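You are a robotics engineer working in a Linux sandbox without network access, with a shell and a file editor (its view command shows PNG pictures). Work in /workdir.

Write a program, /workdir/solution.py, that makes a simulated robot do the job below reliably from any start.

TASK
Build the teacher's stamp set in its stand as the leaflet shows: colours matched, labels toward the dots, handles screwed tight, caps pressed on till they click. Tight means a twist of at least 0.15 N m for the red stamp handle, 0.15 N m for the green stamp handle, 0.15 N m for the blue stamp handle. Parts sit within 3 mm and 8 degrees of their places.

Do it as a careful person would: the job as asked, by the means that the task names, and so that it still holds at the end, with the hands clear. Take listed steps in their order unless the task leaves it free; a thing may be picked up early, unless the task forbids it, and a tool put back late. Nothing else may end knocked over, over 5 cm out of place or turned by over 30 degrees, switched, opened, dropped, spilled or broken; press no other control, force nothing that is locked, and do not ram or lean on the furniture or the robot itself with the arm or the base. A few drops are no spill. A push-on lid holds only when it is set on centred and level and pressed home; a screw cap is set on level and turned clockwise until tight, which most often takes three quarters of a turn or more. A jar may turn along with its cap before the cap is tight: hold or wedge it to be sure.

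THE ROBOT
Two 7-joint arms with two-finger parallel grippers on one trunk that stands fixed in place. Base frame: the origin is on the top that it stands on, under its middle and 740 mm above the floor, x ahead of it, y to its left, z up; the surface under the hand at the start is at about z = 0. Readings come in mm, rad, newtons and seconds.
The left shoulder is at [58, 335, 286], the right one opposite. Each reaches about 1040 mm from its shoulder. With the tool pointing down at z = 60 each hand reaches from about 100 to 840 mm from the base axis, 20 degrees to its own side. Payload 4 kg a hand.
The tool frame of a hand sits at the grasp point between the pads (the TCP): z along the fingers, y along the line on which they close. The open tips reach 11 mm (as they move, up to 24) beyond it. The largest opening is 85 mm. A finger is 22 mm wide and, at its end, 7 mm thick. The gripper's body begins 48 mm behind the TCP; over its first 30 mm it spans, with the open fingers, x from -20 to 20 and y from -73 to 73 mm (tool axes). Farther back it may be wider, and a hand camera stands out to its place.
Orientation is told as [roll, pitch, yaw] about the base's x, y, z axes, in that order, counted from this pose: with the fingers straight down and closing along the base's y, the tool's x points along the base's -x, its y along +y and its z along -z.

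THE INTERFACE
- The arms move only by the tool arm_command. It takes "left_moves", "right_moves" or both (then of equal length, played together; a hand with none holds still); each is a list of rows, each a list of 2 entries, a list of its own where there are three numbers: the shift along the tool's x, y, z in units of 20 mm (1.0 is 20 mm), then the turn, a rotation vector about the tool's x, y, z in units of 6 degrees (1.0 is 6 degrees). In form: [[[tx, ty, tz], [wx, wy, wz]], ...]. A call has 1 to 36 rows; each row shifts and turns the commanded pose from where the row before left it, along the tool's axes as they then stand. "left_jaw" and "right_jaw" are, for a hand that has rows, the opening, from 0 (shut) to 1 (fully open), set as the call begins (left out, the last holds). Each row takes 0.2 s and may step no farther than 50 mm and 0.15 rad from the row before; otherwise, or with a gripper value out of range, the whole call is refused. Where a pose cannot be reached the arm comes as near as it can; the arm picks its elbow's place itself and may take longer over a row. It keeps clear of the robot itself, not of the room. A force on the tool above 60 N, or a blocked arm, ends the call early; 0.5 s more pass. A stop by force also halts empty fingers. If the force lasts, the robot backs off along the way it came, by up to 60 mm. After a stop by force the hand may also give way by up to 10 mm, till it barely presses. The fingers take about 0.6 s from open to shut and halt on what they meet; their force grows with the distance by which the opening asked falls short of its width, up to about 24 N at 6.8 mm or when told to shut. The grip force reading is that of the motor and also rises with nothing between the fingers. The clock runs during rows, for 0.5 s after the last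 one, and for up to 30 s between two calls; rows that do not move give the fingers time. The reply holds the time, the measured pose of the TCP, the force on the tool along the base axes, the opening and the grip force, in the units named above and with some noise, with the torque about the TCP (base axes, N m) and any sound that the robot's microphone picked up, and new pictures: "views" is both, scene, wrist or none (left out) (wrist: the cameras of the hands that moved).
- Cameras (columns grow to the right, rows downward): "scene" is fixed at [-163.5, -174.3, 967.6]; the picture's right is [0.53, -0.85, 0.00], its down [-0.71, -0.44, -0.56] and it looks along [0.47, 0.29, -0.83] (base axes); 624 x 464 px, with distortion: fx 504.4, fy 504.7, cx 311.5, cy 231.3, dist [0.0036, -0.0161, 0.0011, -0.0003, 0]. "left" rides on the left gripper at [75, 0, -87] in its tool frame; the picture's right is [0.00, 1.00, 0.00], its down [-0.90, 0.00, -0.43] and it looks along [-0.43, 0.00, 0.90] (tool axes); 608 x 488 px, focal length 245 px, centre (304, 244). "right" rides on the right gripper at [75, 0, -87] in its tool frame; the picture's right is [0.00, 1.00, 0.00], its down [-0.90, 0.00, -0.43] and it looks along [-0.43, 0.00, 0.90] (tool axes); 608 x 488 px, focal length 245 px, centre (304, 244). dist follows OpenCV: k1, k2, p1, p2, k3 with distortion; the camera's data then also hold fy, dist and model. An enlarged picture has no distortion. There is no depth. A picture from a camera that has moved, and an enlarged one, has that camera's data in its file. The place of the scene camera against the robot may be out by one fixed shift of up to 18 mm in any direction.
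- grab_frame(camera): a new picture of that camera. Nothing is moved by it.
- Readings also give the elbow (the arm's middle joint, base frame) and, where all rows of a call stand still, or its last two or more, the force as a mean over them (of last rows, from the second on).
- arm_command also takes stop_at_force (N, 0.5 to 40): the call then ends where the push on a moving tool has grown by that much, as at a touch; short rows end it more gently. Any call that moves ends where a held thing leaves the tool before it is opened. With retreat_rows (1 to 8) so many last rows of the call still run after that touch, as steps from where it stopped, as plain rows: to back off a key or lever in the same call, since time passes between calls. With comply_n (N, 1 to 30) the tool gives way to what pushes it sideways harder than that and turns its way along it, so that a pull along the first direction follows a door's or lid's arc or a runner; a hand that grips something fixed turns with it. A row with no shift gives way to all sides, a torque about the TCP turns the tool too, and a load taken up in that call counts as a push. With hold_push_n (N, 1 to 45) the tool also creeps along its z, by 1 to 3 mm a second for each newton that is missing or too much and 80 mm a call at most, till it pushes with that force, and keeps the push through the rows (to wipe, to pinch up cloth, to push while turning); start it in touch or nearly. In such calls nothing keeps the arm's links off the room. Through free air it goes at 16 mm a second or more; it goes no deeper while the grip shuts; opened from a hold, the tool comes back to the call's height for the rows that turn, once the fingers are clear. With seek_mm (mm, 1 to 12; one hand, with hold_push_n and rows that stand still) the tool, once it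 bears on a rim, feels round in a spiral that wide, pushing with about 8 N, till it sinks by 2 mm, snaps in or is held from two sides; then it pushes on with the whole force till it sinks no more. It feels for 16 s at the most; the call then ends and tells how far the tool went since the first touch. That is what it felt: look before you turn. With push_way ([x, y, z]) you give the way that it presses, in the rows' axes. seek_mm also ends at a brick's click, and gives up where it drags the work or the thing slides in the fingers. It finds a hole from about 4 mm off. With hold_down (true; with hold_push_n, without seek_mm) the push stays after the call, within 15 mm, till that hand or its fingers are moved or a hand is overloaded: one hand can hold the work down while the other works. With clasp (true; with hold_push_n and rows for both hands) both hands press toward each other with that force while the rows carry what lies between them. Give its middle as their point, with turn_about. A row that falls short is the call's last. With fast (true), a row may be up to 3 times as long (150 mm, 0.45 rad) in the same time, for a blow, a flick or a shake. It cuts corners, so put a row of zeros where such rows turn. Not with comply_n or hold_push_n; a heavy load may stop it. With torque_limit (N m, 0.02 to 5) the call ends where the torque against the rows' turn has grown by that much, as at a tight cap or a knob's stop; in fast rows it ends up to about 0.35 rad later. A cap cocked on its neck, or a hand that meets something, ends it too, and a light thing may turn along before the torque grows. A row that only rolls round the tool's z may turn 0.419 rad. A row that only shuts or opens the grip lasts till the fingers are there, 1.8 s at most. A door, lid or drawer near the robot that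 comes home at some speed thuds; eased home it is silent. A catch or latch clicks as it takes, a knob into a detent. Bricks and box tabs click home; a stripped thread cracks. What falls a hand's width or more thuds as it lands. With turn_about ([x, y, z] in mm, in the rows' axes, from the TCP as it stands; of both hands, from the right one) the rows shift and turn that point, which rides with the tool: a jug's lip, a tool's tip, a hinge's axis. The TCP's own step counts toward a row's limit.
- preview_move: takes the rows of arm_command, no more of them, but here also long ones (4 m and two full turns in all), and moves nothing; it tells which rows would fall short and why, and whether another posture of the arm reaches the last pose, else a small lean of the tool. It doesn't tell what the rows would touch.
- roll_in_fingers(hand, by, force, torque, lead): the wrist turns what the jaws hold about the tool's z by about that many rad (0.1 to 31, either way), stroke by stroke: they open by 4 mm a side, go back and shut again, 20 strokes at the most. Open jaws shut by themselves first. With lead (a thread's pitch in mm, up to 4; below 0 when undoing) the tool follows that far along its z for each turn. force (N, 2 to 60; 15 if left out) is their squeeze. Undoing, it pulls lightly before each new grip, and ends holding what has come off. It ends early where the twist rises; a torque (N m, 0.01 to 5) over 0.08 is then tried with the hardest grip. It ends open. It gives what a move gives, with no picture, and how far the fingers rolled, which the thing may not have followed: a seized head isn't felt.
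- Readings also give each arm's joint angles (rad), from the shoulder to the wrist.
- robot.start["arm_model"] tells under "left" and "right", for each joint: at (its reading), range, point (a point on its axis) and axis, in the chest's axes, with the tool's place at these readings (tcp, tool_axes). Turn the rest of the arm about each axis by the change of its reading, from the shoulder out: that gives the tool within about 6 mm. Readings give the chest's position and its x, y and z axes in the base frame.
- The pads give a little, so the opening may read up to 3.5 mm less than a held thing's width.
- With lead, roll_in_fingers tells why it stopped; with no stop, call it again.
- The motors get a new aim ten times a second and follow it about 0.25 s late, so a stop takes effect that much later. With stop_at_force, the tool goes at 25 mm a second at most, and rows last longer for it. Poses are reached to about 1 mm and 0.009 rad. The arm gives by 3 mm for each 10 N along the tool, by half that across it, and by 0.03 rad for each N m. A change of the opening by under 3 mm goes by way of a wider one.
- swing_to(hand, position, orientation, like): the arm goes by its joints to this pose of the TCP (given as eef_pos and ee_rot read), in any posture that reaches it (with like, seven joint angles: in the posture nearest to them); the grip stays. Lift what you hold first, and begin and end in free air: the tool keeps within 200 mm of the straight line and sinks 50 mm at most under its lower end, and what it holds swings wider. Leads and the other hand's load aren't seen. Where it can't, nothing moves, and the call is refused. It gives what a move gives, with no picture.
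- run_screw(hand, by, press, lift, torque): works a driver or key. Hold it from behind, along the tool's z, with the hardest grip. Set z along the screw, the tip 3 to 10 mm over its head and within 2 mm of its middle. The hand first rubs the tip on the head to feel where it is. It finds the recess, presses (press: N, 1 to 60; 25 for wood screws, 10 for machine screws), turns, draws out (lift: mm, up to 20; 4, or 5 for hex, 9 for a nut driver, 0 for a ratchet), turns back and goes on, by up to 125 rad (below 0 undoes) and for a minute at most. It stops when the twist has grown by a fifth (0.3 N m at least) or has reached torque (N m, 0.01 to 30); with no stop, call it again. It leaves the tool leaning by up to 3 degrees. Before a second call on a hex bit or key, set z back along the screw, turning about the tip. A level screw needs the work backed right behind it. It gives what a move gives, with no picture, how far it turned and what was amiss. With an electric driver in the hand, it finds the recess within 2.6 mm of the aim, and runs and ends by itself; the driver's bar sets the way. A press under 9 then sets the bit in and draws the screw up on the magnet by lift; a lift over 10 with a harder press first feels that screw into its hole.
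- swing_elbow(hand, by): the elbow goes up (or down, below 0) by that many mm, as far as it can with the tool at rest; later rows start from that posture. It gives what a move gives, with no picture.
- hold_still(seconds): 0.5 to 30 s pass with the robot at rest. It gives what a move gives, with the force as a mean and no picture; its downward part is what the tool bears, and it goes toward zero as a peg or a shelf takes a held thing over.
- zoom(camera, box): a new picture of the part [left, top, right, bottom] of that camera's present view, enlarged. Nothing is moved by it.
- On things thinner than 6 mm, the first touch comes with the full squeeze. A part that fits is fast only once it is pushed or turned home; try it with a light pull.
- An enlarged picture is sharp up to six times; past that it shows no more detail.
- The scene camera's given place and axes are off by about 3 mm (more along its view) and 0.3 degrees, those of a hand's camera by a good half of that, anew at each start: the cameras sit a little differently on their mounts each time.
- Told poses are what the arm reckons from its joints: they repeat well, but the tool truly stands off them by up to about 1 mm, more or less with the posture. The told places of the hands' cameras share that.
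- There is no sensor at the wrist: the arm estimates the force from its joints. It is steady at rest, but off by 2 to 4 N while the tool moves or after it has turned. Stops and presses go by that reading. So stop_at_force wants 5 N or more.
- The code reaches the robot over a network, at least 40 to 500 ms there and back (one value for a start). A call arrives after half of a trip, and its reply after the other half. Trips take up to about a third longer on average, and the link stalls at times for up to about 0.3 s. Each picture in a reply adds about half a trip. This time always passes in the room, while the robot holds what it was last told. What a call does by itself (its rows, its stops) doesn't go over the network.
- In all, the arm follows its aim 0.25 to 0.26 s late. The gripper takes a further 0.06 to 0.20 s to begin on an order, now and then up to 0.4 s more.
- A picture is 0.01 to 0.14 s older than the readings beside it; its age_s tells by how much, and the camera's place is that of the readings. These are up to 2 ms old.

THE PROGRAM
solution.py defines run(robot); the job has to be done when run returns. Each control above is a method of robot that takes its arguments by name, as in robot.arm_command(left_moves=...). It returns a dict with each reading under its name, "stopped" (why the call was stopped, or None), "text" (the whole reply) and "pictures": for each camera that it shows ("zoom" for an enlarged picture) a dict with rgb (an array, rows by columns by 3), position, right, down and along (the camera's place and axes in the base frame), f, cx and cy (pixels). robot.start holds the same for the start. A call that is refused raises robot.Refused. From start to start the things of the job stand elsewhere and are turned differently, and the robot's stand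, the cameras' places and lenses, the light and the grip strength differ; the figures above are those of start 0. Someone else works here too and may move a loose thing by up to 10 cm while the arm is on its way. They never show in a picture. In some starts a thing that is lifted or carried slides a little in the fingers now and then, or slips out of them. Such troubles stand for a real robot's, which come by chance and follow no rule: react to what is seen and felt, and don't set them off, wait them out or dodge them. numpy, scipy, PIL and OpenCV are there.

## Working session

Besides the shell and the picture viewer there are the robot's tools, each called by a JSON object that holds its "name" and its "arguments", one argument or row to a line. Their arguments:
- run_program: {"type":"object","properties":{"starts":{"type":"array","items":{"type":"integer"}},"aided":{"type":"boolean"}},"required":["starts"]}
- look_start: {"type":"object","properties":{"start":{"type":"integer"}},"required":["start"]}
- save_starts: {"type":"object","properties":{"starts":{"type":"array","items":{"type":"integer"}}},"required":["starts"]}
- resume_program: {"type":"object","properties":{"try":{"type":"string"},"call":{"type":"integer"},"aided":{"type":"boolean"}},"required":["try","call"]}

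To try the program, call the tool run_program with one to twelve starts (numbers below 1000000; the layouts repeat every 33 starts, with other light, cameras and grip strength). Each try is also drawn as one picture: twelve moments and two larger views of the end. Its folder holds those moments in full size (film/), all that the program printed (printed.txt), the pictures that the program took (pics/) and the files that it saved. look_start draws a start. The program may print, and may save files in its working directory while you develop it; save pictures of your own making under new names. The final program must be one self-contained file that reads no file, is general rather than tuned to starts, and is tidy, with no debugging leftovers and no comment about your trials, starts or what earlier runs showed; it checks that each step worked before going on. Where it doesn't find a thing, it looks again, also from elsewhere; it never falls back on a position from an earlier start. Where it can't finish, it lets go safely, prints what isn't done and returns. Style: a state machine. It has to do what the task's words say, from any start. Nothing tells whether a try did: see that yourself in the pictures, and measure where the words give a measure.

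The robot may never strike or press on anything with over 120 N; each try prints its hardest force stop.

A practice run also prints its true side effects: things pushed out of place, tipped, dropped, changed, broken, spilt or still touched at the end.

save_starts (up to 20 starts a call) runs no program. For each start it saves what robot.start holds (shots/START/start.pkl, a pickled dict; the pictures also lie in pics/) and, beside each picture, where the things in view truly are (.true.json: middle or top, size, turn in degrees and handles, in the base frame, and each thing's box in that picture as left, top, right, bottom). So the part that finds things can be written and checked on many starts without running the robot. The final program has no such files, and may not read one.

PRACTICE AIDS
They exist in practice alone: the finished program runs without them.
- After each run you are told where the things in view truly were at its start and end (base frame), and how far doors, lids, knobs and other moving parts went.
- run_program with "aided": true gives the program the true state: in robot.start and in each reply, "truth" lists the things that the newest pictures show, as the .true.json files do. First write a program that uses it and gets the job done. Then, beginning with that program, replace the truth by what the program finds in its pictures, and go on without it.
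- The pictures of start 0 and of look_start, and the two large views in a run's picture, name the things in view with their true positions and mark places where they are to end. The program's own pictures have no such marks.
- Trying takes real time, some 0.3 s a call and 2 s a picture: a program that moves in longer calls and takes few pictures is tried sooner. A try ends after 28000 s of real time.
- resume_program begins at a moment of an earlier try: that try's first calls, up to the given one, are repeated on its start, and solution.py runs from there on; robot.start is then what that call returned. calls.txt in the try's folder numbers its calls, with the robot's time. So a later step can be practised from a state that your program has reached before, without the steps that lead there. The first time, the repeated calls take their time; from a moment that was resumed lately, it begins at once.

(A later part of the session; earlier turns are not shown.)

```bash
cd /workdir && cat src/10_base.py src/20_arm.py src/30_view.py dev/rec.py dev/survey.py
```

```text
"""Builds the teacher's stamp set in its stand: dies, mounts, handles, caps, ink pad.

Lengths are in mm and angles in rad. A pose is a 4 x 4 matrix in the base frame, unless its name says otherwise.
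"""
import itertools
from dataclasses import dataclass, field

import cv2
import numpy as np
from scipy import ndimage
from scipy.spatial.transform import Rotation

UP = np.array([0.0, 0.0, 1.0])
TOOL_DOWN = np.diag([-1.0, 1.0, -1.0])


# ---------------------------------------------------------------------------------------------------- geometry

def turn(vector):
    """Rotation matrix of a rotation vector."""
    return Rotation.from_rotvec(vector).as_matrix()


def turn_vector(matrix):
    return Rotation.from_matrix(matrix).as_rotvec()


def yawed(angle):
    return turn([0.0, 0.0, angle])


def pose(position=(0.0, 0.0, 0.0), rotation=None):
    out = np.eye(4)
    out[:3, 3] = position
    if rotation is not None:
        out[:3, :3] = rotation
    return out


def inverse(T):
    return pose(-T[:3, :3].T @ T[:3, 3], T[:3, :3].T)


def apply(T, points):
    return np.asarray(points, float) @ T[:3, :3].T + T[:3, 3]


def shifted(T, by):
    return pose(T[:3, 3] + by, T[:3, :3])


def unit(vector):
    return vector / max(np.linalg.norm(vector), 1e-9)


def wrapped(angle):
    return (angle + np.pi) % (2 * np.pi) - np.pi


def swing(start, end):
    """The shortest rotation vector that takes one direction to another."""
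    axis = np.cross(start, end)
    if np.linalg.norm(axis) < 1e-6:
        axis = np.cross(start, [0.6, 0.8, 0.1])
    return unit(axis) * np.arccos(np.clip(np.dot(start, end), -1.0, 1.0))


def tilt_of(T):
    return np.arccos(np.clip(T[2, 2], -1.0, 1.0))


def yaw_of(T):
    """The turn about the vertical that is left when the tilt is taken out."""
    level = turn(swing(T[:3, 2], UP)) @ T[:3, :3]
    return np.arctan2(level[1, 0], level[0, 0])


def gap(A, B):
    """Distance and angle between two poses."""
    return np.linalg.norm(A[:3, 3] - B[:3, 3]), np.linalg.norm(turn_vector(A[:3, :3].T @ B[:3, :3]))


def between(A, B, share):
    spin = turn_vector(A[:3, :3].T @ B[:3, :3])
    return pose(A[:3, 3] + share * (B[:3, 3] - A[:3, 3]), A[:3, :3] @ turn(share * spin))


def tool_pose(position, yaw):
    """A tool pose with the fingers straight down."""
    return pose(position, yawed(yaw) @ TOOL_DOWN)


# -------------------------------------------------------------------------------------------------------- arms

STILL_ROW = [[0.0, 0.0, 0.0], [0.0, 0.0, 0.0]]
MAX_ROWS = 36
FULL_OPENING = 85.0


def tip_reach(opening):
    """How far the finger tips stand beyond the TCP."""
    return np.sqrt(57.5 ** 2 - (opening / 2 - 5.5) ** 2) - 33.0


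def row_between(A, B):
    step = inverse(A) @ B
    return [(step[:3, 3] / 20.0).tolist(), (np.degrees(turn_vector(step[:3, :3])) / 6.0).tolist()]


def subdivided(start, path, step=45.0, angle=0.14):
    """The poses of a path, with more put in so that no step is too long for a row."""
    out = []
    for goal in path:
        distance, spin = gap(start, goal)
        count = int(max(1, np.ceil(distance / step), np.ceil(spin / angle)))
        out += [between(start, goal, (k + 1) / count) for k in range(count)]
        start = goal
    return out


class Arm:
    """One arm with its gripper and camera: readings, moves in absolute poses, and a rough model of its reach."""

    def __init__(self, robot, side):
        self.robot, self.side = robot, side
        start = robot.start
        model = start["arm_model"][side]
        chest = pose(start["chest position"], np.array(start["chest axes"]).T)
        joints = apply(chest, model["point"])
        self.shoulder = np.array([joints[0][0], joints[0][1], joints[1][2]])
        self.upper_length = np.linalg.norm(joints[3] - joints[1])
        self.fore_length = np.linalg.norm(joints[5] - joints[3])
        self.hand_length = np.linalg.norm(apply(chest, model["tcp"]) - joints[5])
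        self.roll_sign = np.sign(np.dot(model["axis"][6], -np.array(model["tool_axes"][2])))
        self.inward = -np.sign(self.shoulder[1])
        self.read(start)
        self.aim = self.pose
        self.mount_samples = [inverse(self.pose) @ camera_pose(start["pictures"][side])]
        self.camera_fix = np.eye(4)

    def read(self, reply):
        side = self.side
        self.pose = pose(reply[side + "_eef_pos"],
                         Rotation.from_euler("xyz", reply[side + "_ee_rot"]).as_matrix() @ TOOL_DOWN)
        self.opening = reply[side + "_opening"]
        self.force = np.array(reply[side + "_contact_force"])
        self.moment = np.array(reply[side + "_moment"])
        self.joints = np.array(reply[side + "_joint angles"])
        self.elbow = np.array(reply[side + "_elbow"])
        self.stopped = reply["stopped"]
        self.reply = reply

    def move(self, path=(), opening=None, still=0, step=45.0, **options):
        """Follows poses by straight lines. True if the tool got there and the call was not stopped."""
        poses = subdivided(self.aim, path, step) + [None] * still
        while poses:
            batch, poses = poses[:MAX_ROWS], poses[MAX_ROWS:]
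            rows = []
            for goal in batch:
                rows.append(STILL_ROW if goal is None else row_between(self.aim, goal))
                self.aim = self.aim if goal is None else goal
            arguments = dict(options, **{self.side + "_moves": rows})
            if opening is not None:
                arguments[self.side + "_jaw"] = float(np.clip(opening / FULL_OPENING, 0.0, 1.0))
            self.read(self.robot.arm_command(**arguments))
            distance, spin = gap(self.aim, self.pose)
            if self.stopped or distance > 1.8 or spin > 0.015:
                self.aim = self.pose
            if self.stopped or distance > 6.0 or spin > 0.04:
                return False
        return True

    def set_fingers(self, opening):
        self.move(opening=opening, still=3)

    def in_reach(self, path):
        """Asks the robot whether it can follow the poses from where it stands."""
        poses = [self.aim] + list(path)
        rows = [row_between(A, B) for A, B in zip(poses, poses[1:])]
        try:
            return "fall short" not in self.robot.preview_move(**{self.side + "_moves": rows})["text"]
        except self.robot.Refused:
            return False

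    def wrist_of(self, T):
        return T[:3, 3] - self.hand_length * T[:3, 2]

    def heading(self, T):
        wrist = self.wrist_of(T) - self.shoulder
        return np.arctan2(wrist[1], wrist[0])

    def split(self, T):
        """A tool orientation as lean and twist; at twist 0 the camera stands away from the shoulder."""
        lean = swing(-UP, T[:3, 2])
        level = turn(-lean) @ T[:3, :3]
        return lean, wrapped(np.arctan2(level[1, 0], level[0, 0]) - self.heading(T))

    def joined(self, position, lean, twist):
        T = pose(position, turn(lean) @ TOOL_DOWN)
        return pose(position, turn(lean) @ yawed(self.heading(T) + np.pi + twist) @ TOOL_DOWN)

    def elbow_of(self, T):
        line = self.wrist_of(T) - self.shoulder
        span = np.linalg.norm(line)
        along = (span ** 2 + self.upper_length ** 2 - self.fore_length ** 2) / (2 * span)
        line = line / span
        return (self.shoulder + along * line
                + np.sqrt(max(self.upper_length ** 2 - along ** 2, 0.0)) * unit(UP - line[2] * line))

    def strain(self, T):
        """0 for an easy pose, growing toward the joints' ends; infinite beyond them."""
        wrist = self.wrist_of(T)
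        span = np.linalg.norm(wrist - self.shoulder)
        longest = self.upper_length + self.fore_length
        bend = np.arccos(np.clip(np.dot(unit(wrist - self.elbow_of(T)), T[:3, 2]), -1.0, 1.0))
        twist = abs(self.split(T)[1])
        if not 0.345 * longest < span < 0.985 * longest or bend > 1.95 or twist > 2.95:
            return np.inf
        return (max(0.0, 0.43 - span / longest) * 12 + max(0.0, span / longest - 0.92) * 15
                + max(0.0, bend - 1.6) * 2 + max(0.0, twist - 2.2) * 2)

    def present_twist(self):
        """The twist, on the side of the last joint's dead zone where the arm really is."""
        twist = self.split(self.aim)[1]
        if abs(twist) > 2.4 and twist * self.roll_sign * self.joints[6] < -4.0:
            twist -= 2 * np.pi * np.sign(twist)
        return twist

    def sweep(self, start, goal, via=None):
        """Poses from start to goal that keep the wrist off the shoulder and out of the last joint's dead zone."""
        (lean_a, twist_a), (lean_b, twist_b) = self.split(start), self.split(goal)
        if start is self.aim:
            twist_a = self.present_twist()
        a, b = start[:3, 3], goal[:3, 3]
        bow = np.zeros(3) if via is None else np.append(via, 0.0)
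        spin = abs(twist_b - twist_a + wrapped(self.heading(goal) - self.heading(start)))
        count = int(np.ceil(max((np.linalg.norm(b - a) + np.linalg.norm(bow)) / 40.0,
                                np.hypot(spin, np.linalg.norm(lean_b - lean_a)) / 0.13, 1.0)))
        nearest = min([300.0] + [np.linalg.norm((self.wrist_of(T) - self.shoulder)[:2]) for T in (start, goal)])
        poses = []
        for share in np.linspace(0.0, 1.0, count + 1)[1:-1]:
            position = a + share * (b - a) + np.sin(np.pi * share) * bow
            lean = lean_a + share * (lean_b - lean_a)
            out = (position + self.hand_length * turn(lean) @ UP - self.shoulder) * [1.0, 1.0, 0.0]
            position = position + unit(out) * max(0.0, nearest - np.linalg.norm(out))
            poses.append(self.joined(position, lean, twist_a + share * (twist_b - twist_a)))
        return poses + [goal]


def camera_pose(picture):
    axes = np.stack([picture["right"], picture["down"], picture["along"]], axis=1)
    return pose(picture["position"], Rotation.from_matrix(axes).as_matrix())



import pickle, sys, time


class Rec:
    """dev: records every call and reply"""
    def __init__(s, robot):
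        s.r = robot; s.start = robot.start; s.Refused = robot.Refused; s.calls = []; s.t0 = time.time()
        s.calls.append(('start', {}, s.slim(robot.start)))
    def slim(s, rep):
        d = dict(rep); d['pictures'] = {k: {a: b for a, b in v.items() if a != 'rgb'} for k, v in rep.get('pictures', {}).items()}
        return d
    def __getattr__(s, name):
        f = getattr(s.r, name)
        def g(**kw):
            t = time.time(); rep = f(**kw)
            d = s.slim(rep); d['real'] = time.time() - t
            s.calls.append((name, kw, d)); return rep
        return g
    def dump(s):
        pickle.dump(s.calls, open('calls.pkl', 'wb'))


def run(robot):
    robot = Rec(robot)
    log = open('log.txt', 'w', buffering=1)
    arms = [Arm(robot, 'right'), Arm(robot, 'left')]
    def station(a, az, r=380):
        az = np.radians(az) * a.inward
        return a.joined([a.shoulder[0] + r * np.cos(az), a.shoulder[1] + r * np.sin(az), 340.], np.zeros(3), -a.inward * np.pi / 2 * -1)
    def go(a, T, **kw):
        path = a.sweep(a.aim, T)
        ok = a.in_reach(path[::3] + [T])
        r = a.move(path, **kw) if ok else None
        print(a.side, ok, r, np.round(T[:3, 3]), gap(a.pose, T), a.joints, a.elbow, np.round(a.elbow_of(T)), round(a.split(T)[1], 2), a.reply['clock'], round(time.time() - robot.t0), file=log)
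        return r
    for a in arms:
        a.move([shifted(a.aim, [0, 0, 345 - a.aim[2, 3]])])
    y = {t['name']: t for t in robot.start['truth']}
    ys = [t['centre'][1] for t in y.values() if 'stamp' in t['name'] or 'cap' in t['name']]
    for a in arms: go(a, station(a, 10))
    for a in arms:
        azs = [10, 55] + ([-35] if (a.side == 'left' and max(ys) > 450) or (a.side == 'right' and min(ys) < -300) else [])
        for az in azs:
            T = station(a, az)
            if not go(a, T, still=2, views='wrist'): continue
            for d in ([-60, 0, 0], [0, 60, 0]):
                a.move([T @ pose(d)], still=2, views='wrist')
        go(a, station(a, 10))
    print(time.time() - robot.t0, file=log)
    robot.dump()
```

{"name": "run_program", "arguments": {
  "starts": [0,1,5,9,20,30],
  "aided": true
}}

```text
start 0: the program ran to its end; ended at 55 s after 31 calls; force stops 0; side effects: none; picture: runs/009_start0/film.png
truly, at the start (base frame, mm): stamp stand middle [311.0, 146.0, 15.0], turned -110.0 degrees; red stamp die middle [348.0, 305.0, 21.0], turned -8.0 degrees; red stamp mount middle [211.0, -40.0, 14.0], turned -112.0 degrees; green stamp die middle [153.0, 69.0, 21.0], turned -109.0 degrees; green stamp mount middle [124.0, -131.0, 10.0], turned -150.0 degrees; blue stamp die middle [103.0, -17.0, 21.0], turned 176.0 degrees; blue stamp mount middle [492.0, -143.0, 10.0], turned -159.0 degrees; small ink pad middle [201.0, 441.0, 18.0], turned 29.0 degrees; red stamp handle middle [312.0, 407.0, 34.0], turned 16.0 degrees; red picture cap middle [507.0, 449.0, 6.0], turned -9.0 degrees; green stamp handle middle [272.0, 305.0, 26.0], turned 0.0 degrees; green picture cap middle [525.0, 536.0, 6.0], turned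 137.0 degrees; blue stamp handle middle [194.0, 616.0, 26.0], turned -119.0 degrees; blue picture cap middle [206.0, 336.0, 6.0], turned 123.0 degrees; stamp set leaflet middle [550.0, 196.0, 133.0], turned -89.0 degrees; die tray middle [305.0, -65.0, 6.0], turned 0.0 degrees
truly, at the end (base frame, mm): stamp stand middle [311.0, 146.0, 15.0], turned -110.0 degrees; red stamp die middle [348.0, 305.0, 21.0], turned -8.0 degrees; red stamp mount middle [211.0, -40.0, 14.0], turned -112.0 degrees; green stamp die middle [153.0, 69.0, 21.0], turned -109.0 degrees; green stamp mount middle [124.0, -131.0, 10.0], turned -150.0 degrees; blue stamp die middle [103.0, -17.0, 21.0], turned 176.0 degrees; blue stamp mount middle [492.0, -143.0, 10.0], turned -159.0 degrees; small ink pad middle [201.0, 441.0, 18.0], turned 29.0 degrees; red stamp handle middle [312.0, 407.0, 34.0], turned 16.0 degrees; red picture cap middle [507.0, 449.0, 6.0], turned -9.0 degrees; green stamp handle middle [272.0, 305.0, 26.0], turned 0.0 degrees; green picture cap middle [525.0, 536.0, 6.0], turned 137.0 degrees; blue stamp handle middle [194.0, 616.0, 26.0], turned -119.0 degrees; blue picture cap middle [206.0, 336.0, 6.0], turned 123.0 degrees; stamp set leaflet middle [550.0, 196.0, 133.0], turned -89.0 degrees; blue printed t-shirt middle [365.0, -287.0, 37.0], its own corners (two of the hem, then the upper outer ends) [[285.0, -295.0, 6.0], [358.0, -278.0, 5.0], [411.0, -387.0, 5.0], [309.0, -217.0, 5.0]], the middle of its top edge [457.0, -311.0, 6.0], 20% lying open

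start 1: the program ran to its end; ended at 49 s after 31 calls; force stops 0; side effects: none; picture: runs/009_start1/film.png
truly, at the start (base frame, mm): stamp stand middle [324.0, 125.0, 15.0], turned 91.0 degrees; red stamp die middle [295.0, -220.0, 25.0], turned -85.0 degrees; red stamp mount middle [404.0, -188.0, 14.0], turned 100.0 degrees; green stamp die middle [184.0, -222.0, 21.0], turned 154.0 degrees; green stamp mount middle [122.0, -65.0, 10.0], turned -69.0 degrees; blue stamp die middle [428.0, -116.0, 25.0], turned -69.0 degrees; blue stamp mount middle [437.0, -21.0, 10.0], turned -43.0 degrees; small ink pad middle [274.0, 369.0, 19.0], turned 121.0 degrees; red stamp handle middle [472.0, 250.0, 16.0], turned 112.0 degrees; red picture cap middle [198.0, 307.0, 6.0], turned 89.0 degrees; green stamp handle middle [377.0, 254.0, 34.0], turned 45.0 degrees; green picture cap middle [445.0, 312.0, 11.0], turned 127.0 degrees; blue stamp handle middle [527.0, 467.0, 26.0], turned -61.0 degrees; blue picture cap middle [142.0, 161.0, 6.0], turned -124.0 degrees; handle board middle [339.0, 336.0, 10.0], turned -81.0 degrees; stamp set leaflet middle [590.0, 110.0, 133.0], turned -90.0 degrees
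truly, at the end (base frame, mm): stamp stand middle [324.0, 125.0, 15.0], turned 91.0 degrees; red stamp die middle [295.0, -220.0, 25.0], turned -85.0 degrees; red stamp mount middle [404.0, -188.0, 14.0], turned 100.0 degrees; green stamp die middle [184.0, -222.0, 21.0], turned 154.0 degrees; green stamp mount middle [122.0, -65.0, 10.0], turned -69.0 degrees; blue stamp die middle [428.0, -116.0, 25.0], turned -69.0 degrees; blue stamp mount middle [437.0, -21.0, 10.0], turned -43.0 degrees; small ink pad middle [274.0, 369.0, 19.0], turned 121.0 degrees; red stamp handle middle [472.0, 250.0, 16.0], turned 112.0 degrees; red picture cap middle [198.0, 307.0, 6.0], turned 89.0 degrees; green stamp handle middle [377.0, 254.0, 34.0], turned 45.0 degrees; green picture cap middle [445.0, 312.0, 11.0], turned 127.0 degrees; blue stamp handle middle [527.0, 467.0, 26.0], turned -61.0 degrees; blue picture cap middle [142.0, 161.0, 6.0], turned -124.0 degrees; blue printed t-shirt middle [415.0, -387.0, 37.0], its own corners (two of the hem, then the upper outer ends) [[335.0, -395.0, 6.0], [408.0, -379.0, 5.0], [461.0, -487.0, 5.0], [359.0, -317.0, 5.0]], the middle of its top edge [507.0, -411.0, 6.0], 20% lying open; stamp set leaflet middle [590.0, 110.0, 133.0], turned -90.0 degrees

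start 5: the program ran to its end; ended at 38 s after 27 calls; force stops 0; side effects: none; picture: runs/009_start5/film.png
truly, at the start (base frame, mm): stamp stand middle [415.0, 7.0, 15.0], turned 1.0 degrees; red stamp die middle [770.0, 229.0, 21.0], turned -89.0 degrees; red stamp mount middle [581.0, -78.0, 10.0], turned -36.0 degrees; green stamp die middle [562.0, 42.0, 21.0], turned 111.0 degrees; green stamp mount middle [669.0, -149.0, 10.0], turned -70.0 degrees; blue stamp die middle [666.0, 18.0, 25.0], turned 27.0 degrees; blue stamp mount middle [548.0, 124.0, 10.0], turned -104.0 degrees; small ink pad middle [91.0, 232.0, 11.0], turned -22.0 degrees; red stamp handle middle [278.0, 51.0, 34.0], turned -23.0 degrees; red picture cap middle [221.0, 77.0, 14.0], turned 149.0 degrees; green stamp handle middle [264.0, -4.0, 34.0], turned -31.0 degrees; green picture cap middle [255.0, -116.0, 6.0], turned -123.0 degrees; blue stamp handle middle [87.0, -5.0, 16.0], turned 89.0 degrees; blue picture cap middle [189.0, -116.0, 6.0], turned -76.0 degrees; stamp set leaflet middle [469.0, 291.0, 133.0], turned 0.0 degrees; handle board middle [211.0, 38.0, 10.0], turned -1.0 degrees
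truly, at the end (base frame, mm): stamp stand middle [415.0, 7.0, 15.0], turned 1.0 degrees; red stamp die middle [770.0, 229.0, 21.0], turned -89.0 degrees; red stamp mount middle [581.0, -78.0, 10.0], turned -36.0 degrees; green stamp die middle [562.0, 42.0, 21.0], turned 111.0 degrees; green stamp mount middle [669.0, -149.0, 10.0], turned -70.0 degrees; blue stamp die middle [666.0, 18.0, 25.0], turned 27.0 degrees; blue stamp mount middle [548.0, 124.0, 10.0], turned -104.0 degrees; small ink pad middle [91.0, 232.0, 11.0], turned -22.0 degrees; red stamp handle middle [278.0, 51.0, 34.0], turned -23.0 degrees; red picture cap middle [221.0, 77.0, 14.0], turned 149.0 degrees; green stamp handle middle [264.0, -4.0, 34.0], turned -31.0 degrees; green picture cap middle [255.0, -116.0, 6.0], turned -123.0 degrees; blue stamp handle middle [87.0, -5.0, 16.0], turned 89.0 degrees; blue picture cap middle [189.0, -116.0, 6.0], turned -76.0 degrees; stamp set leaflet middle [469.0, 291.0, 133.0], turned 0.0 degrees
truly, parts that move: copier power switch turns from 0 (shut) to 50 (open) degrees: 50 at the start, 50 to 50 on the way, 50 at the end

start 9: the program ran to its end; ended at 37 s after 26 calls; force stops 0; side effects: none; picture: runs/009_start9/film.png
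truly, at the start (base frame, mm): stamp stand middle [415.0, 30.0, 15.0], turned 0.0 degrees; red stamp die middle [627.0, -171.0, 21.0], turned 71.0 degrees; red stamp mount middle [715.0, 102.0, 14.0], turned 90.0 degrees; green stamp die middle [540.0, 68.0, 21.0], turned 179.0 degrees; green stamp mount middle [584.0, 157.0, 10.0], turned 8.0 degrees; blue stamp die middle [802.0, -182.0, 21.0], turned 39.0 degrees; blue stamp mount middle [672.0, -98.0, 10.0], turned 158.0 degrees; small ink pad middle [168.0, -119.0, 11.0], turned 147.0 degrees; red stamp handle middle [32.0, 166.0, 26.0], turned 143.0 degrees; red picture cap middle [203.0, 129.0, 14.0], turned 70.0 degrees; green stamp handle middle [240.0, -113.0, 26.0], turned 82.0 degrees; green picture cap middle [553.0, -33.0, 6.0], turned 179.0 degrees; blue stamp handle middle [28.0, 84.0, 26.0], turned -148.0 degrees; blue picture cap middle [329.0, 163.0, 6.0], turned -19.0 degrees; stamp set leaflet middle [472.0, 297.0, 133.0], turned 1.0 degrees; handle board middle [200.0, 50.0, 10.0], turned 0.0 degrees
truly, at the end (base frame, mm): stamp stand middle [415.0, 30.0, 15.0], turned 0.0 degrees; red stamp die middle [627.0, -171.0, 21.0], turned 71.0 degrees; red stamp mount middle [715.0, 102.0, 14.0], turned 90.0 degrees; green stamp die middle [540.0, 68.0, 21.0], turned 179.0 degrees; green stamp mount middle [584.0, 157.0, 10.0], turned 8.0 degrees; blue stamp die middle [802.0, -182.0, 21.0], turned 39.0 degrees; blue stamp mount middle [672.0, -98.0, 10.0], turned 158.0 degrees; small ink pad middle [168.0, -119.0, 11.0], turned 147.0 degrees; red stamp handle middle [32.0, 166.0, 26.0], turned 143.0 degrees; red picture cap middle [203.0, 129.0, 14.0], turned 70.0 degrees; green stamp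 handle middle [240.0, -113.0, 26.0], turned 82.0 degrees; green picture cap middle [553.0, -33.0, 6.0], turned 179.0 degrees; blue stamp handle middle [28.0, 84.0, 26.0], turned -148.0 degrees; blue picture cap middle [329.0, 163.0, 6.0], turned -19.0 degrees; stamp set leaflet middle [472.0, 297.0, 133.0], turned 1.0 degrees; copier power switch middle [141.0, 558.0, 185.0], turned to 50.0 degrees (shut 0.0, open 50.0)
truly, parts that move: copier power switch turns from 0 (shut) to 50 (open) degrees: 50 at the start, 50 to 50 on the way, 50 at the end

start 20: the program ran to its end; ended at 54 s after 31 calls; force stops 0; side effects: none; picture: runs/009_start20/film.png
truly, at the start (base frame, mm): stamp stand middle [152.0, -110.0, 15.0], turned -7.0 degrees; red stamp die middle [155.0, -261.0, 21.0], turned 147.0 degrees; red stamp mount middle [55.0, -422.0, 10.0], turned -43.0 degrees; green stamp die middle [223.0, -269.0, 21.0], turned 164.0 degrees; green stamp mount middle [174.0, -402.0, 14.0], turned -119.0 degrees; blue stamp die middle [446.0, -428.0, 21.0], turned 177.0 degrees; blue stamp mount middle [248.0, -423.0, 14.0], turned 127.0 degrees; small ink pad middle [228.0, 252.0, 11.0], turned 84.0 degrees; red stamp handle middle [447.0, 178.0, 26.0], turned 66.0 degrees; red picture cap middle [363.0, 45.0, 6.0], turned 50.0 degrees; green stamp handle middle [280.0, 52.0, 34.0], turned -166.0 degrees; green picture cap middle [165.0, 178.0, 14.0], turned 7.0 degrees; blue stamp handle middle [284.0, 143.0, 34.0], turned 3.0 degrees; blue picture cap middle [86.0, 19.0, 6.0], turned 116.0 degrees; stamp set leaflet middle [490.0, -140.0, 133.0], turned -90.0 degrees; blue printed t-shirt middle [315.0, -637.0, 37.0], its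 own corners (two of the hem, then the upper outer ends) [[235.0, -645.0, 6.0], [308.0, -629.0, 5.0], [361.0, -737.0, 5.0], [259.0, -567.0, 5.0]], the middle of its top edge [407.0, -661.0, 6.0], 20% lying open
truly, at the end (base frame, mm): stamp stand middle [152.0, -110.0, 15.0], turned -7.0 degrees; red stamp die middle [155.0, -261.0, 21.0], turned 147.0 degrees; red stamp mount middle [55.0, -422.0, 10.0], turned -43.0 degrees; green stamp die middle [223.0, -269.0, 21.0], turned 164.0 degrees; green stamp mount middle [174.0, -402.0, 14.0], turned -119.0 degrees; blue stamp die middle [446.0, -428.0, 21.0], turned 177.0 degrees; blue stamp mount middle [248.0, -423.0, 14.0], turned 127.0 degrees; small ink pad middle [228.0, 252.0, 11.0], turned 84.0 degrees; red stamp handle middle [447.0, 178.0, 26.0], turned 66.0 degrees; red picture cap middle [363.0, 45.0, 6.0], turned 50.0 degrees; green stamp handle middle [280.0, 52.0, 34.0], turned -166.0 degrees; green picture cap middle [165.0, 178.0, 14.0], turned 7.0 degrees; blue stamp handle middle [284.0, 143.0, 34.0], turned 3.0 degrees; blue picture cap middle [86.0, 19.0, 6.0], turned 116.0 degrees; stamp set leaflet middle [490.0, -140.0, 133.0], turned -90.0 degrees; die tray middle [255.0, -415.0, 6.0], turned 0.0 degrees
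truly, parts that move: copier power switch turns from 0 (shut) to 50 (open) degrees: 50 at the start, 50 to 50 on the way, 50 at the end

start 30: the program ran to its end; ended at 52 s after 31 calls; force stops 0; side effects: none; picture: runs/009_start30/film.png
truly, at the start (base frame, mm): stamp stand middle [330.0, 285.0, 15.0], turned -90.0 degrees; red stamp die middle [507.0, -91.0, 21.0], turned 11.0 degrees; red stamp mount middle [183.0, 63.0, 10.0], turned 37.0 degrees; green stamp die middle [387.0, 12.0, 25.0], turned -60.0 degrees; green stamp mount middle [377.0, 139.0, 10.0], turned -81.0 degrees; blue stamp die middle [244.0, 140.0, 21.0], turned 49.0 degrees; blue stamp mount middle [532.0, -27.0, 10.0], turned 71.0 degrees; small ink pad middle [239.0, 528.0, 16.0], turned 32.0 degrees; red stamp handle middle [308.0, 383.0, 28.0], turned 2.0 degrees; red picture cap middle [185.0, 452.0, 6.0], turned -77.0 degrees; green stamp handle middle [349.0, 667.0, 26.0], turned 98.0 degrees; green picture cap middle [420.0, 607.0, 11.0], turned -84.0 degrees; blue stamp handle middle [456.0, 403.0, 26.0], turned 76.0 degrees; blue picture cap middle [452.0, 300.0, 6.0], turned 98.0 degrees; die tray middle [355.0, -15.0, 6.0], turned 0.0 degrees; handle board middle [350.0, 500.0, 10.0], turned -90.0 degrees
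truly, at the end (base frame, mm): stamp stand middle [330.0, 285.0, 15.0], turned -90.0 degrees; red stamp die middle [507.0, -91.0, 21.0], turned 11.0 degrees; red stamp mount middle [183.0, 63.0, 10.0], turned 37.0 degrees; green stamp die middle [387.0, 12.0, 25.0], turned -60.0 degrees; green stamp mount middle [377.0, 139.0, 10.0], turned -81.0 degrees; blue stamp die middle [244.0, 140.0, 21.0], turned 49.0 degrees; blue stamp mount middle [532.0, -27.0, 10.0], turned 71.0 degrees; small ink pad middle [239.0, 528.0, 16.0], turned 32.0 degrees; red stamp handle middle [308.0, 383.0, 28.0], turned 2.0 degrees; red picture cap middle [185.0, 452.0, 6.0], turned -77.0 degrees; green stamp handle middle [349.0, 667.0, 26.0], turned 98.0 degrees; green picture cap middle [420.0, 607.0, 11.0], turned -84.0 degrees; blue stamp handle middle [456.0, 403.0, 26.0], turned 76.0 degrees; blue picture cap middle [452.0, 300.0, 6.0], turned 98.0 degrees; stamp set leaflet middle [591.0, 318.0, 133.0], turned -90.0 degrees; blue printed t-shirt middle [415.0, -237.0, 37.0], its own corners (two of the hem, then the upper outer ends) [[335.0, -245.0, 6.0], [408.0, -229.0, 5.0], [461.0, -337.0, 5.0], [359.0, -167.0, 5.0]], the middle of its top edge [507.0, -261.0, 6.0], 20% lying open
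```

```bash
cd /workdir && for s in 0 1 5 9 20 30; do echo == $s; cut -c1-230 runs/009_start$s/log.txt; done; ls runs/009_start0 runs/009_start0/pics | head -70 | tr '\n' ' '; ls -la --time-style=full-iso runs/009_start*/log.txt
```

```text
== 0
right True True [ 434. -264.  340.] (np.float64(1.2280111610274218), np.float64(0.005533864804775978)) [ 0.454  0.162  0.342  1.578 -0.056  1.408  1.642] [ 125.3 -305.1  701.1] [ 129. -318.  701.] 1.57 6.2 8
left True True [434. 264. 340.] (np.float64(1.3074492689220094), np.float64(0.0048610899010855125)) [-0.309  0.218 -0.607  1.546  0.126  1.419  1.442] [141.  363.  697.1] [129. 318. 701.] -1.57 15.7 20
right True True [ 434. -264.  340.] (np.float64(0.9139858432868435), np.float64(0.0066108516408436525)) [ 0.456  0.162  0.34   1.578 -0.054  1.408  1.641] [ 124.8 -303.9  701.1] [ 129. -318.  701.] 1.57 17.4 23
right True True [278. -18. 340.] (np.float64(0.3709012777425822), np.float64(0.00013476180198407532)) [ 0.949  0.168 -0.009  1.567  0.002  1.408  1.574] [ 104.9 -275.8  701.1] [ 100. -273.  701.] 1.57 24.2 33
right True True [ 434. -264.  340.] (np.float64(0.8908117944472884), np.float64(0.0032634015954640947)) [ 0.513  0.166  0.414  1.576 -0.068  1.412  1.653] [ 126.  -300.1  700.1] [ 129. -318.  701.] 1.57 31.3 41
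left True True [434. 264. 340.] (np.float64(0.8459570547844174), np.float64(0.0010341085023880645)) [-0.311  0.216 -0.606  1.546  0.124  1.419  1.442] [141.2 362.8 698. ] [129. 318. 701.] -1.57 33.0 46
left True True [278.  19. 340.] (np.float64(1.2473495442844769), np.float64(0.0029252703177899252)) [ 0.225  0.29  -0.974  1.541  0.243  1.438  1.316] [174.1 312.1 691.1] [100. 273. 701.] -1.57 39.5 57
left True True [371. 548. 340.] (np.float64(0.8522167623471637), np.float64(0.0030190293420433675)) [-0.798  0.178 -0.225  1.557  0.04   1.414  1.531] [107.2 386.  700. ] [117. 370. 701.] -1.57 48.2 70
left True True [434. 264. 340.] (np.float64(1.8709797465137084), np.float64(0.006329787306858858)) [-0.29   0.218 -0.585  1.543  0.122  1.422  1.443] [141.9 360.9 697.2] [129. 318. 701.] -1.57 54.5 79
78.76904582977295
== 1
right True True [ 434. -264.  340.] (np.float64(0.56191809218099), np.float64(0.004791884510831726)) [ 0.461  0.169  0.353  1.574 -0.058  1.412  1.637] [ 127.9 -303.   699.8] [ 129. -318.  701.] 1.57 4.7 6
left True True [434. 264. 340.] (np.float64(1.5195701254274756), np.float64(0.004320050363880726)) [-2.449 -0.218 -2.409  1.548 -0.147  1.429  1.796] [122.9 256.  696. ] [129. 318. 701.] -1.57 13.8 17
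right True True [ 434. -264.  340.] (np.float64(0.5345090096238363), np.float64(0.005006616366050061)) [ 0.464  0.169  0.351  1.574 -0.054  1.412  1.637] [ 127.9 -303.   699.8] [ 129. -318.  701.] 1.57 15.2 19
right True True [278. -19. 340.] (np.float64(0.3402784742711181), np.float64(0.0029252703177896546)) [ 0.946  0.169 -0.012  1.566  0.002  1.408  1.571] [ 106.1 -276.   700.7] [ 100. -273.  701.] 1.57 21.2 28
right True True [ 434. -264.  340.] (np.float64(0.876476346705067), np.float64(0.003827503941650029)) [ 0.517  0.166  0.417  1.58  -0.068  1.408  1.655] [ 126.  -298.9  699.9] [ 129. -318.  701.] 1.57 27.6 36
left True True [434. 264. 340.] (np.float64(1.470287080031079), np.float64(0.0021313322192249074)) [-2.447 -0.22  -2.407  1.548 -0.147  1.429  1.794] [122.9 256.  696. ] [129. 318. 701.] -1.57 29.0 39
left True True [278.  19. 340.] (np.float64(0.5152717892560017), np.float64(0.0036081804686588573)) [-1.798 -0.201 -2.588  1.55  -0.103  1.424  1.747] [ 62.8 240.9 698.1] [100. 273. 701.] -1.57 34.8 49
left True True [371. 548. 340.] (np.float64(1.310076696896738), np.float64(0.004625192068009221)) [-2.922 -0.353 -1.901  1.541 -0.335  1.485  1.993] [204.2 284.1 678.9] [117. 370. 701.] -1.57 43.0 62
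left True True [434. 264. 340.] (np.float64(1.8823658022333154), np.float64(0.0040086631572116)) [-2.124 -0.356 -1.881  1.541 -0.34   1.489  1.997] [128.1 193.  678. ] [129. 318. 701.] -1.57 49.2 72
71.99283528327942
== 5
right True True [ 434. -264.  340.] (np.float64(0.6382814275136109), np.float64(0.004798922425529549)) [ 0.058  0.169 -0.134  1.567  0.019  1.403  1.552] [ 131.2 -331.   701.1] [ 129. -318.  701.] 1.57 4.7 6
left True True [435. 264. 340.] (np.float64(0.838217445028349), np.float64(0.0002634015954638476)) [ 0.183  0.168  0.017  1.566 -0.002  1.41   1.578] [130.2 321.8 701. ] [129. 318. 701.] -1.57 13.5 17
right True True [ 434. -264.  340.] (np.float64(0.6950186946156902), np.float64(0.0030969545665998828)) [ 0.058  0.171 -0.136  1.566  0.021  1.405  1.553] [ 131.2 -331.   701.1] [ 129. -318.  701.] 1.57 14.8 20
right True True [278. -19. 340.] (np.float64(0.9510876235120426), np.float64(0.0036820109360652777)) [ 0.552  0.197 -0.503  1.56   0.096  1.405  1.47 ] [ 131.  -293.9  699.1] [ 100. -273.  701.] 1.57 20.5 28
right True True [ 434. -264.  340.] (np.float64(0.8954680822197475), np.float64(0.00560672342989383)) [ 0.038  0.176 -0.161  1.562  0.028  1.408  1.539] [ 132.9 -332.9  699.9] [ 129. -318.  701.] 1.57 25.9 34
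left True True [435. 264. 340.] (np.float64(0.8654652085984287), np.float64(0.0037365984045361128)) [ 0.185  0.168  0.017  1.564 -0.003  1.41   1.576] [130.2 321.8 701. ] [129. 318. 701.] -1.57 27.1 37
left True True [278.  19. 340.] (np.float64(0.20197541065354987), np.float64(0.004002269446084278)) [ 0.682  0.188 -0.337  1.555  0.063  1.414  1.508] [123. 286. 700.] [100. 273. 701.] -1.57 32.6 47
left True True [435. 264. 340.] (np.float64(1.4287098644164278), np.float64(0.003615377951874881)) [ 0.199  0.164  0.03   1.567 -0.003  1.407  1.576] [128.9 321.9 701. ] [129. 318. 701.] -1.57 38.4 56
56.45056509971619
== 9
right True True [ 434. -264.  340.] (np.float64(0.6263409988309643), np.float64(0.002131332219224779)) [-0.169  0.192 -0.417  1.557  0.079  1.41   1.492] [ 135.9 -349.   699.1] [ 129. -318.  701.] 1.57 5.3 5
left True True [434. 264. 340.] (np.float64(0.7276385692275774), np.float64(0.004258703868786939)) [-0.098  0.185 -0.326  1.559  0.056  1.408  1.513] [135.  343.2 700. ] [129. 318. 701.] -1.57 8.4 10
right True True [ 434. -264.  340.] (np.float64(0.7185883873059496), np.float64(0.002131332219224779)) [-0.168  0.192 -0.417  1.559  0.079  1.408  1.491] [ 135.9 -349.   699.1] [ 129. -318.  701.] 1.57 10.0 13
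right True True [278. -19. 340.] (np.float64(0.5510774744472134), np.float64(0.0033869822747991394)) [ 0.377  0.237 -0.742  1.55   0.162  1.421  1.403] [ 150.1 -301.9  696. ] [ 100. -273.  701.] 1.57 16.3 23
right True True [ 434. -264.  340.] (np.float64(0.8045172834732529), np.float64(0.002840479785973531)) [-0.152  0.188 -0.396  1.559  0.072  1.407  1.496] [ 134.7 -347.   699.8] [ 129. -318.  701.] 1.57 22.9 33
left True True [434. 264. 340.] (np.float64(0.7012785921965411), np.float64(0.0048651162211791965)) [-0.099  0.185 -0.328  1.559  0.058  1.408  1.517] [135.  343.2 700. ] [129. 318. 701.] -1.57 24.5 37
left True True [278.  19. 340.] (np.float64(1.600468219442811), np.float64(0.003290399783656483)) [ 0.396  0.234 -0.712  1.552  0.154  1.417  1.408] [148.9 299.7 696.1] [100. 273. 701.] -1.57 30.6 46
left True True [434. 264. 340.] (np.float64(0.9289785280664871), np.float64(0.0036238150670353806)) [-0.101  0.187 -0.335  1.559  0.061  1.408  1.51 ] [135.1 343.  700.1] [129. 318. 701.] -1.57 37.1 54
54.15151286125183
== 20
right True True [ 434. -264.  340.] (np.float64(1.5084377757538774), np.float64(0.003020427962174766)) [ 0.042  0.169 -0.159  1.562  0.028  1.408  1.545] [ 130.1 -333.1  700.9] [ 129. -318.  701.] 1.57 11.5 13
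left True True [434. 264. 340.] (np.float64(1.1069782651548143), np.float64(0.003317954834106463)) [ 0.552  0.169  0.466  1.58  -0.079  1.414  1.665] [126.1 296.1 700.1] [129. 318. 701.] -1.57 14.9 16
right True True [ 434. -264.  340.] (np.float64(1.4653521068603927), np.float64(0.0026487304531374765)) [ 0.04   0.169 -0.159  1.562  0.026  1.408  1.543] [ 130.1 -333.1  700.9] [ 129. -318.  701.] 1.57 16.6 20
right True True [278. -19. 340.] (np.float64(1.0566398964666355), np.float64(0.003608180468658844)) [ 0.539  0.206 -0.524  1.548  0.105  1.419  1.461] [ 133.9 -293.   698.2] [ 100. -273.  701.] 1.57 23.4 32
right True True [ 371. -548.  340.] (np.float64(0.7798325344782048), np.float64(0.005177591501478733)) [-0.356  0.161  0.314  1.58  -0.052  1.407  1.634] [ 123.  -358.8  701. ] [ 117. -370.  701.] 1.57 31.5 43
right True True [ 434. -264.  340.] (np.float64(2.0301715089976695), np.float64(0.003320047750922541)) [ 0.108  0.169 -0.072  1.562  0.01   1.41   1.564] [ 131.  -328.1  701. ] [ 129. -318.  701.] 1.57 38.8 52
left True True [434. 264. 340.] (np.float64(0.45204288333014303), np.float64(0.0002634015954638476)) [ 0.555  0.166  0.463  1.581 -0.075  1.41   1.662] [125.  297.  700.3] [129. 318. 701.] -1.57 40.5 56
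left True True [278.  19. 340.] (np.float64(0.7652852815306588), np.float64(0.002004535042652162)) [ 1.007  0.164  0.059  1.569 -0.009  1.408  1.583] [101.8 274.1 701.4] [100. 273. 701.] -1.57 47.1 67
left True True [434. 264. 340.] (np.float64(1.3646313168572888), np.float64(0.0038275039416496995)) [ 0.504  0.166  0.398  1.578 -0.065  1.408  1.648] [126.1 301.1 699.9] [129. 318. 701.] -1.57 54.0 76
75.97877836227417
== 30
right True True [ 434. -264.  340.] (np.float64(0.8535516479365507), np.float64(0.004687974337488922)) [ 0.494  0.164  0.393  1.583 -0.065  1.407  1.646] [ 125.  -302.   700.9] [ 129. -318.  701.] 1.57 5.5 7
left True True [434. 264. 340.] (np.float64(1.2003805975186597), np.float64(0.00400066846428485)) [-0.225  0.197 -0.496  1.553  0.099  1.414  1.466] [136.  354.1 699. ] [129. 318. 701.] -1.57 14.9 19
right True True [ 434. -264.  340.] (np.float64(0.884444968475528), np.float64(0.002017270526569589)) [ 0.496  0.162  0.391  1.581 -0.063  1.407  1.646] [ 125.1 -302.   700.9] [ 129. -318.  701.] 1.57 16.5 22
right True True [278. -19. 340.] (np.float64(0.8424333178300015), np.float64(0.00435201807755629)) [ 0.991  0.168  0.04   1.567 -0.007  1.408  1.583] [ 103.1 -273.9  700.9] [ 100. -273.  701.] 1.57 23.1 31
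right True True [ 434. -264.  340.] (np.float64(0.3219504250852726), np.float64(0.004798922425529549)) [ 0.51   0.168  0.403  1.578 -0.063  1.41   1.644] [ 126.1 -299.8  699.8] [ 129. -318.  701.] 1.57 29.4 39
left True True [434. 264. 340.] (np.float64(1.3052402369727232), np.float64(0.0059503712111480195)) [-0.225  0.197 -0.494  1.553  0.098  1.414  1.464] [136.  354.1 699. ] [129. 318. 701.] -1.57 31.0 42
left True True [278.  19. 340.] (np.float64(1.0526217792898507), np.float64(0.004555826210889377)) [ 0.3    0.26  -0.85   1.541  0.192  1.429  1.372] [161.1 306.9 694. ] [100. 273. 701.] -1.57 37.4 53
left True True [371. 548. 340.] (np.float64(1.1927337463140364), np.float64(0.004669272687393717)) [-0.7    0.173 -0.108  1.56   0.019  1.414  1.55 ] [110.9 380.2 699.9] [117. 370. 701.] -1.57 46.0 66
left True True [434. 264. 340.] (np.float64(2.648953165396854), np.float64(0.0028408506872568432)) [-0.213  0.199 -0.483  1.55   0.094  1.414  1.468] [136.9 353.  699. ] [129. 318. 701.] -1.57 51.9 75
75.1187252998352
runs/009_start0: calls.pkl calls.txt film film.png log.txt pics printed.txt solution.py  runs/009_start0/pics: 000_left.json 000_left.png 000_right.json 000_right.png 000_scene.json 000_scene.png 011_right.json 011_right.png 012_right.json 012_right.png 013_right.json 013_right.png 016_right.json 016_right.png 017_right.json 017_right.png 019_right.json 019_right.png 024_left.json 024_left.png 025_left.json 025_left.png 026_left.json 026_left.png 029_left.json 029_left.png 030_left.json 030_left.png 031_left.json 031_left.png 034_left.json 034_left.png 036_left.json 036_left.png 037_left.json 037_left.png -rw-r--r-- 1 agent agent 1866 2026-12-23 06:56:51.134764235 +0000 runs/009_start0/log.txt
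-rw-r--r-- 1 agent agent 1854 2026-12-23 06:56:47.909936799 +0000 runs/009_start1/log.txt
-rw-r--r-- 1 agent agent 1873 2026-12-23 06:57:27.707375800 +0000 runs/009_start20/log.txt
-rw-r--r-- 1 agent agent 1855 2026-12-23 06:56:48.721936763 +0000 runs/009_start30/log.txt
-rw-r--r-- 1 agent agent 1657 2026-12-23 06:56:29.129937643 +0000 runs/009_start5/log.txt
-rw-r--r-- 1 agent agent 1658 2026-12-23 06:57:05.630519744 +0000 runs/009_start9/log.txt
```

```bash
cd /workdir && cat mont.py dv.py tr.py && python3 mont.py v/a.png 3 1 runs/009_start0/pics/011_right.png runs/009_start0/pics/016_right.png runs/009_start0/pics/024_left.png runs/009_start0/pics/029_left.png runs/009_start0/pics/034_left.png runs/009_start0/pics/000_scene.png
```

```text
import sys
from PIL import Image
def mont(files,out,cols=3,scale=1.0):
    ims=[Image.open(f).convert('RGB') for f in files]
    w=int(max(i.width for i in ims)*scale); h=int(max(i.height for i in ims)*scale)
    rows=(len(ims)+cols-1)//cols
    M=Image.new('RGB',(w*cols,h*rows))
    for k,i in enumerate(ims):
        M.paste(i.resize((int(i.width*scale),int(i.height*scale)),Image.LANCZOS),((k%cols)*w,(k//cols)*h))
    M.save(out)
if __name__=='__main__':
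    mont(sys.argv[4:],sys.argv[1],int(sys.argv[2]),float(sys.argv[3]))
import json,glob,numpy as np,cv2
def load(f):
    d=json.load(open(f[:-4]+'.json'))
    for k in ('position','right','down','along'): d[k]=np.array(d[k])
    d['rgb']=cv2.imread(f)[:,:,::-1].copy()
    return d
def proj(d,P):
    q=np.asarray(P,float)-d['position']; z=q@d['along']
    return np.stack([d['cx']+d['f']*(q@d['right'])/z,d['cy']+d['f']*(q@d['down'])/z],-1)
def rect(d,O,ex,ey,half,res):
    g=np.arange(-half,half+1e-9,res); X,Y=np.meshgrid(g,-g)
    P=np.array(O)+X[...,None]*np.array(ex)+Y[...,None]*np.array(ey)
    uv=proj(d,P).astype(np.float32)
    return cv2.remap(d['rgb'],uv[...,0],uv[...,1],cv2.INTER_CUBIC)
def grid(im,half,res,step):
    im=im.copy()
    for g in np.arange(-int(half/step)*step,half+1e-9,step):
        k=int(round((g+half)/res)); o=im.copy()
        cv2.line(o,(k,0),(k,im.shape[0]),(255,255,0),1);cv2.line(o,(0,k),(im.shape[1],k),(255,255,0),1)
        im=cv2.addWeighted(im,.7,o,.3,0)
        cv2.putText(im,f'{g:g}',(k+1,10),0,.35,(255,255,255));cv2.putText(im,f'{-g:g}',(0,k-1),0,.35,(255,255,255))
    return im
def save(f,im): cv2.imwrite(f,im[:,:,::-1])
import json,glob,pickle
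def truth(s):
    T={}
    for c in ('scene','left','right'):
        try: d=json.load(open(f'shots/{s}/pics/000_{c}.true.json'))
        except FileNotFoundError: continue
        for t in d['things']:
            if 'yaw' in t: T.setdefault(t['name'],t)
    return T
def start(s): return pickle.load(open(f'shots/{s}/start.pkl','rb'))
```

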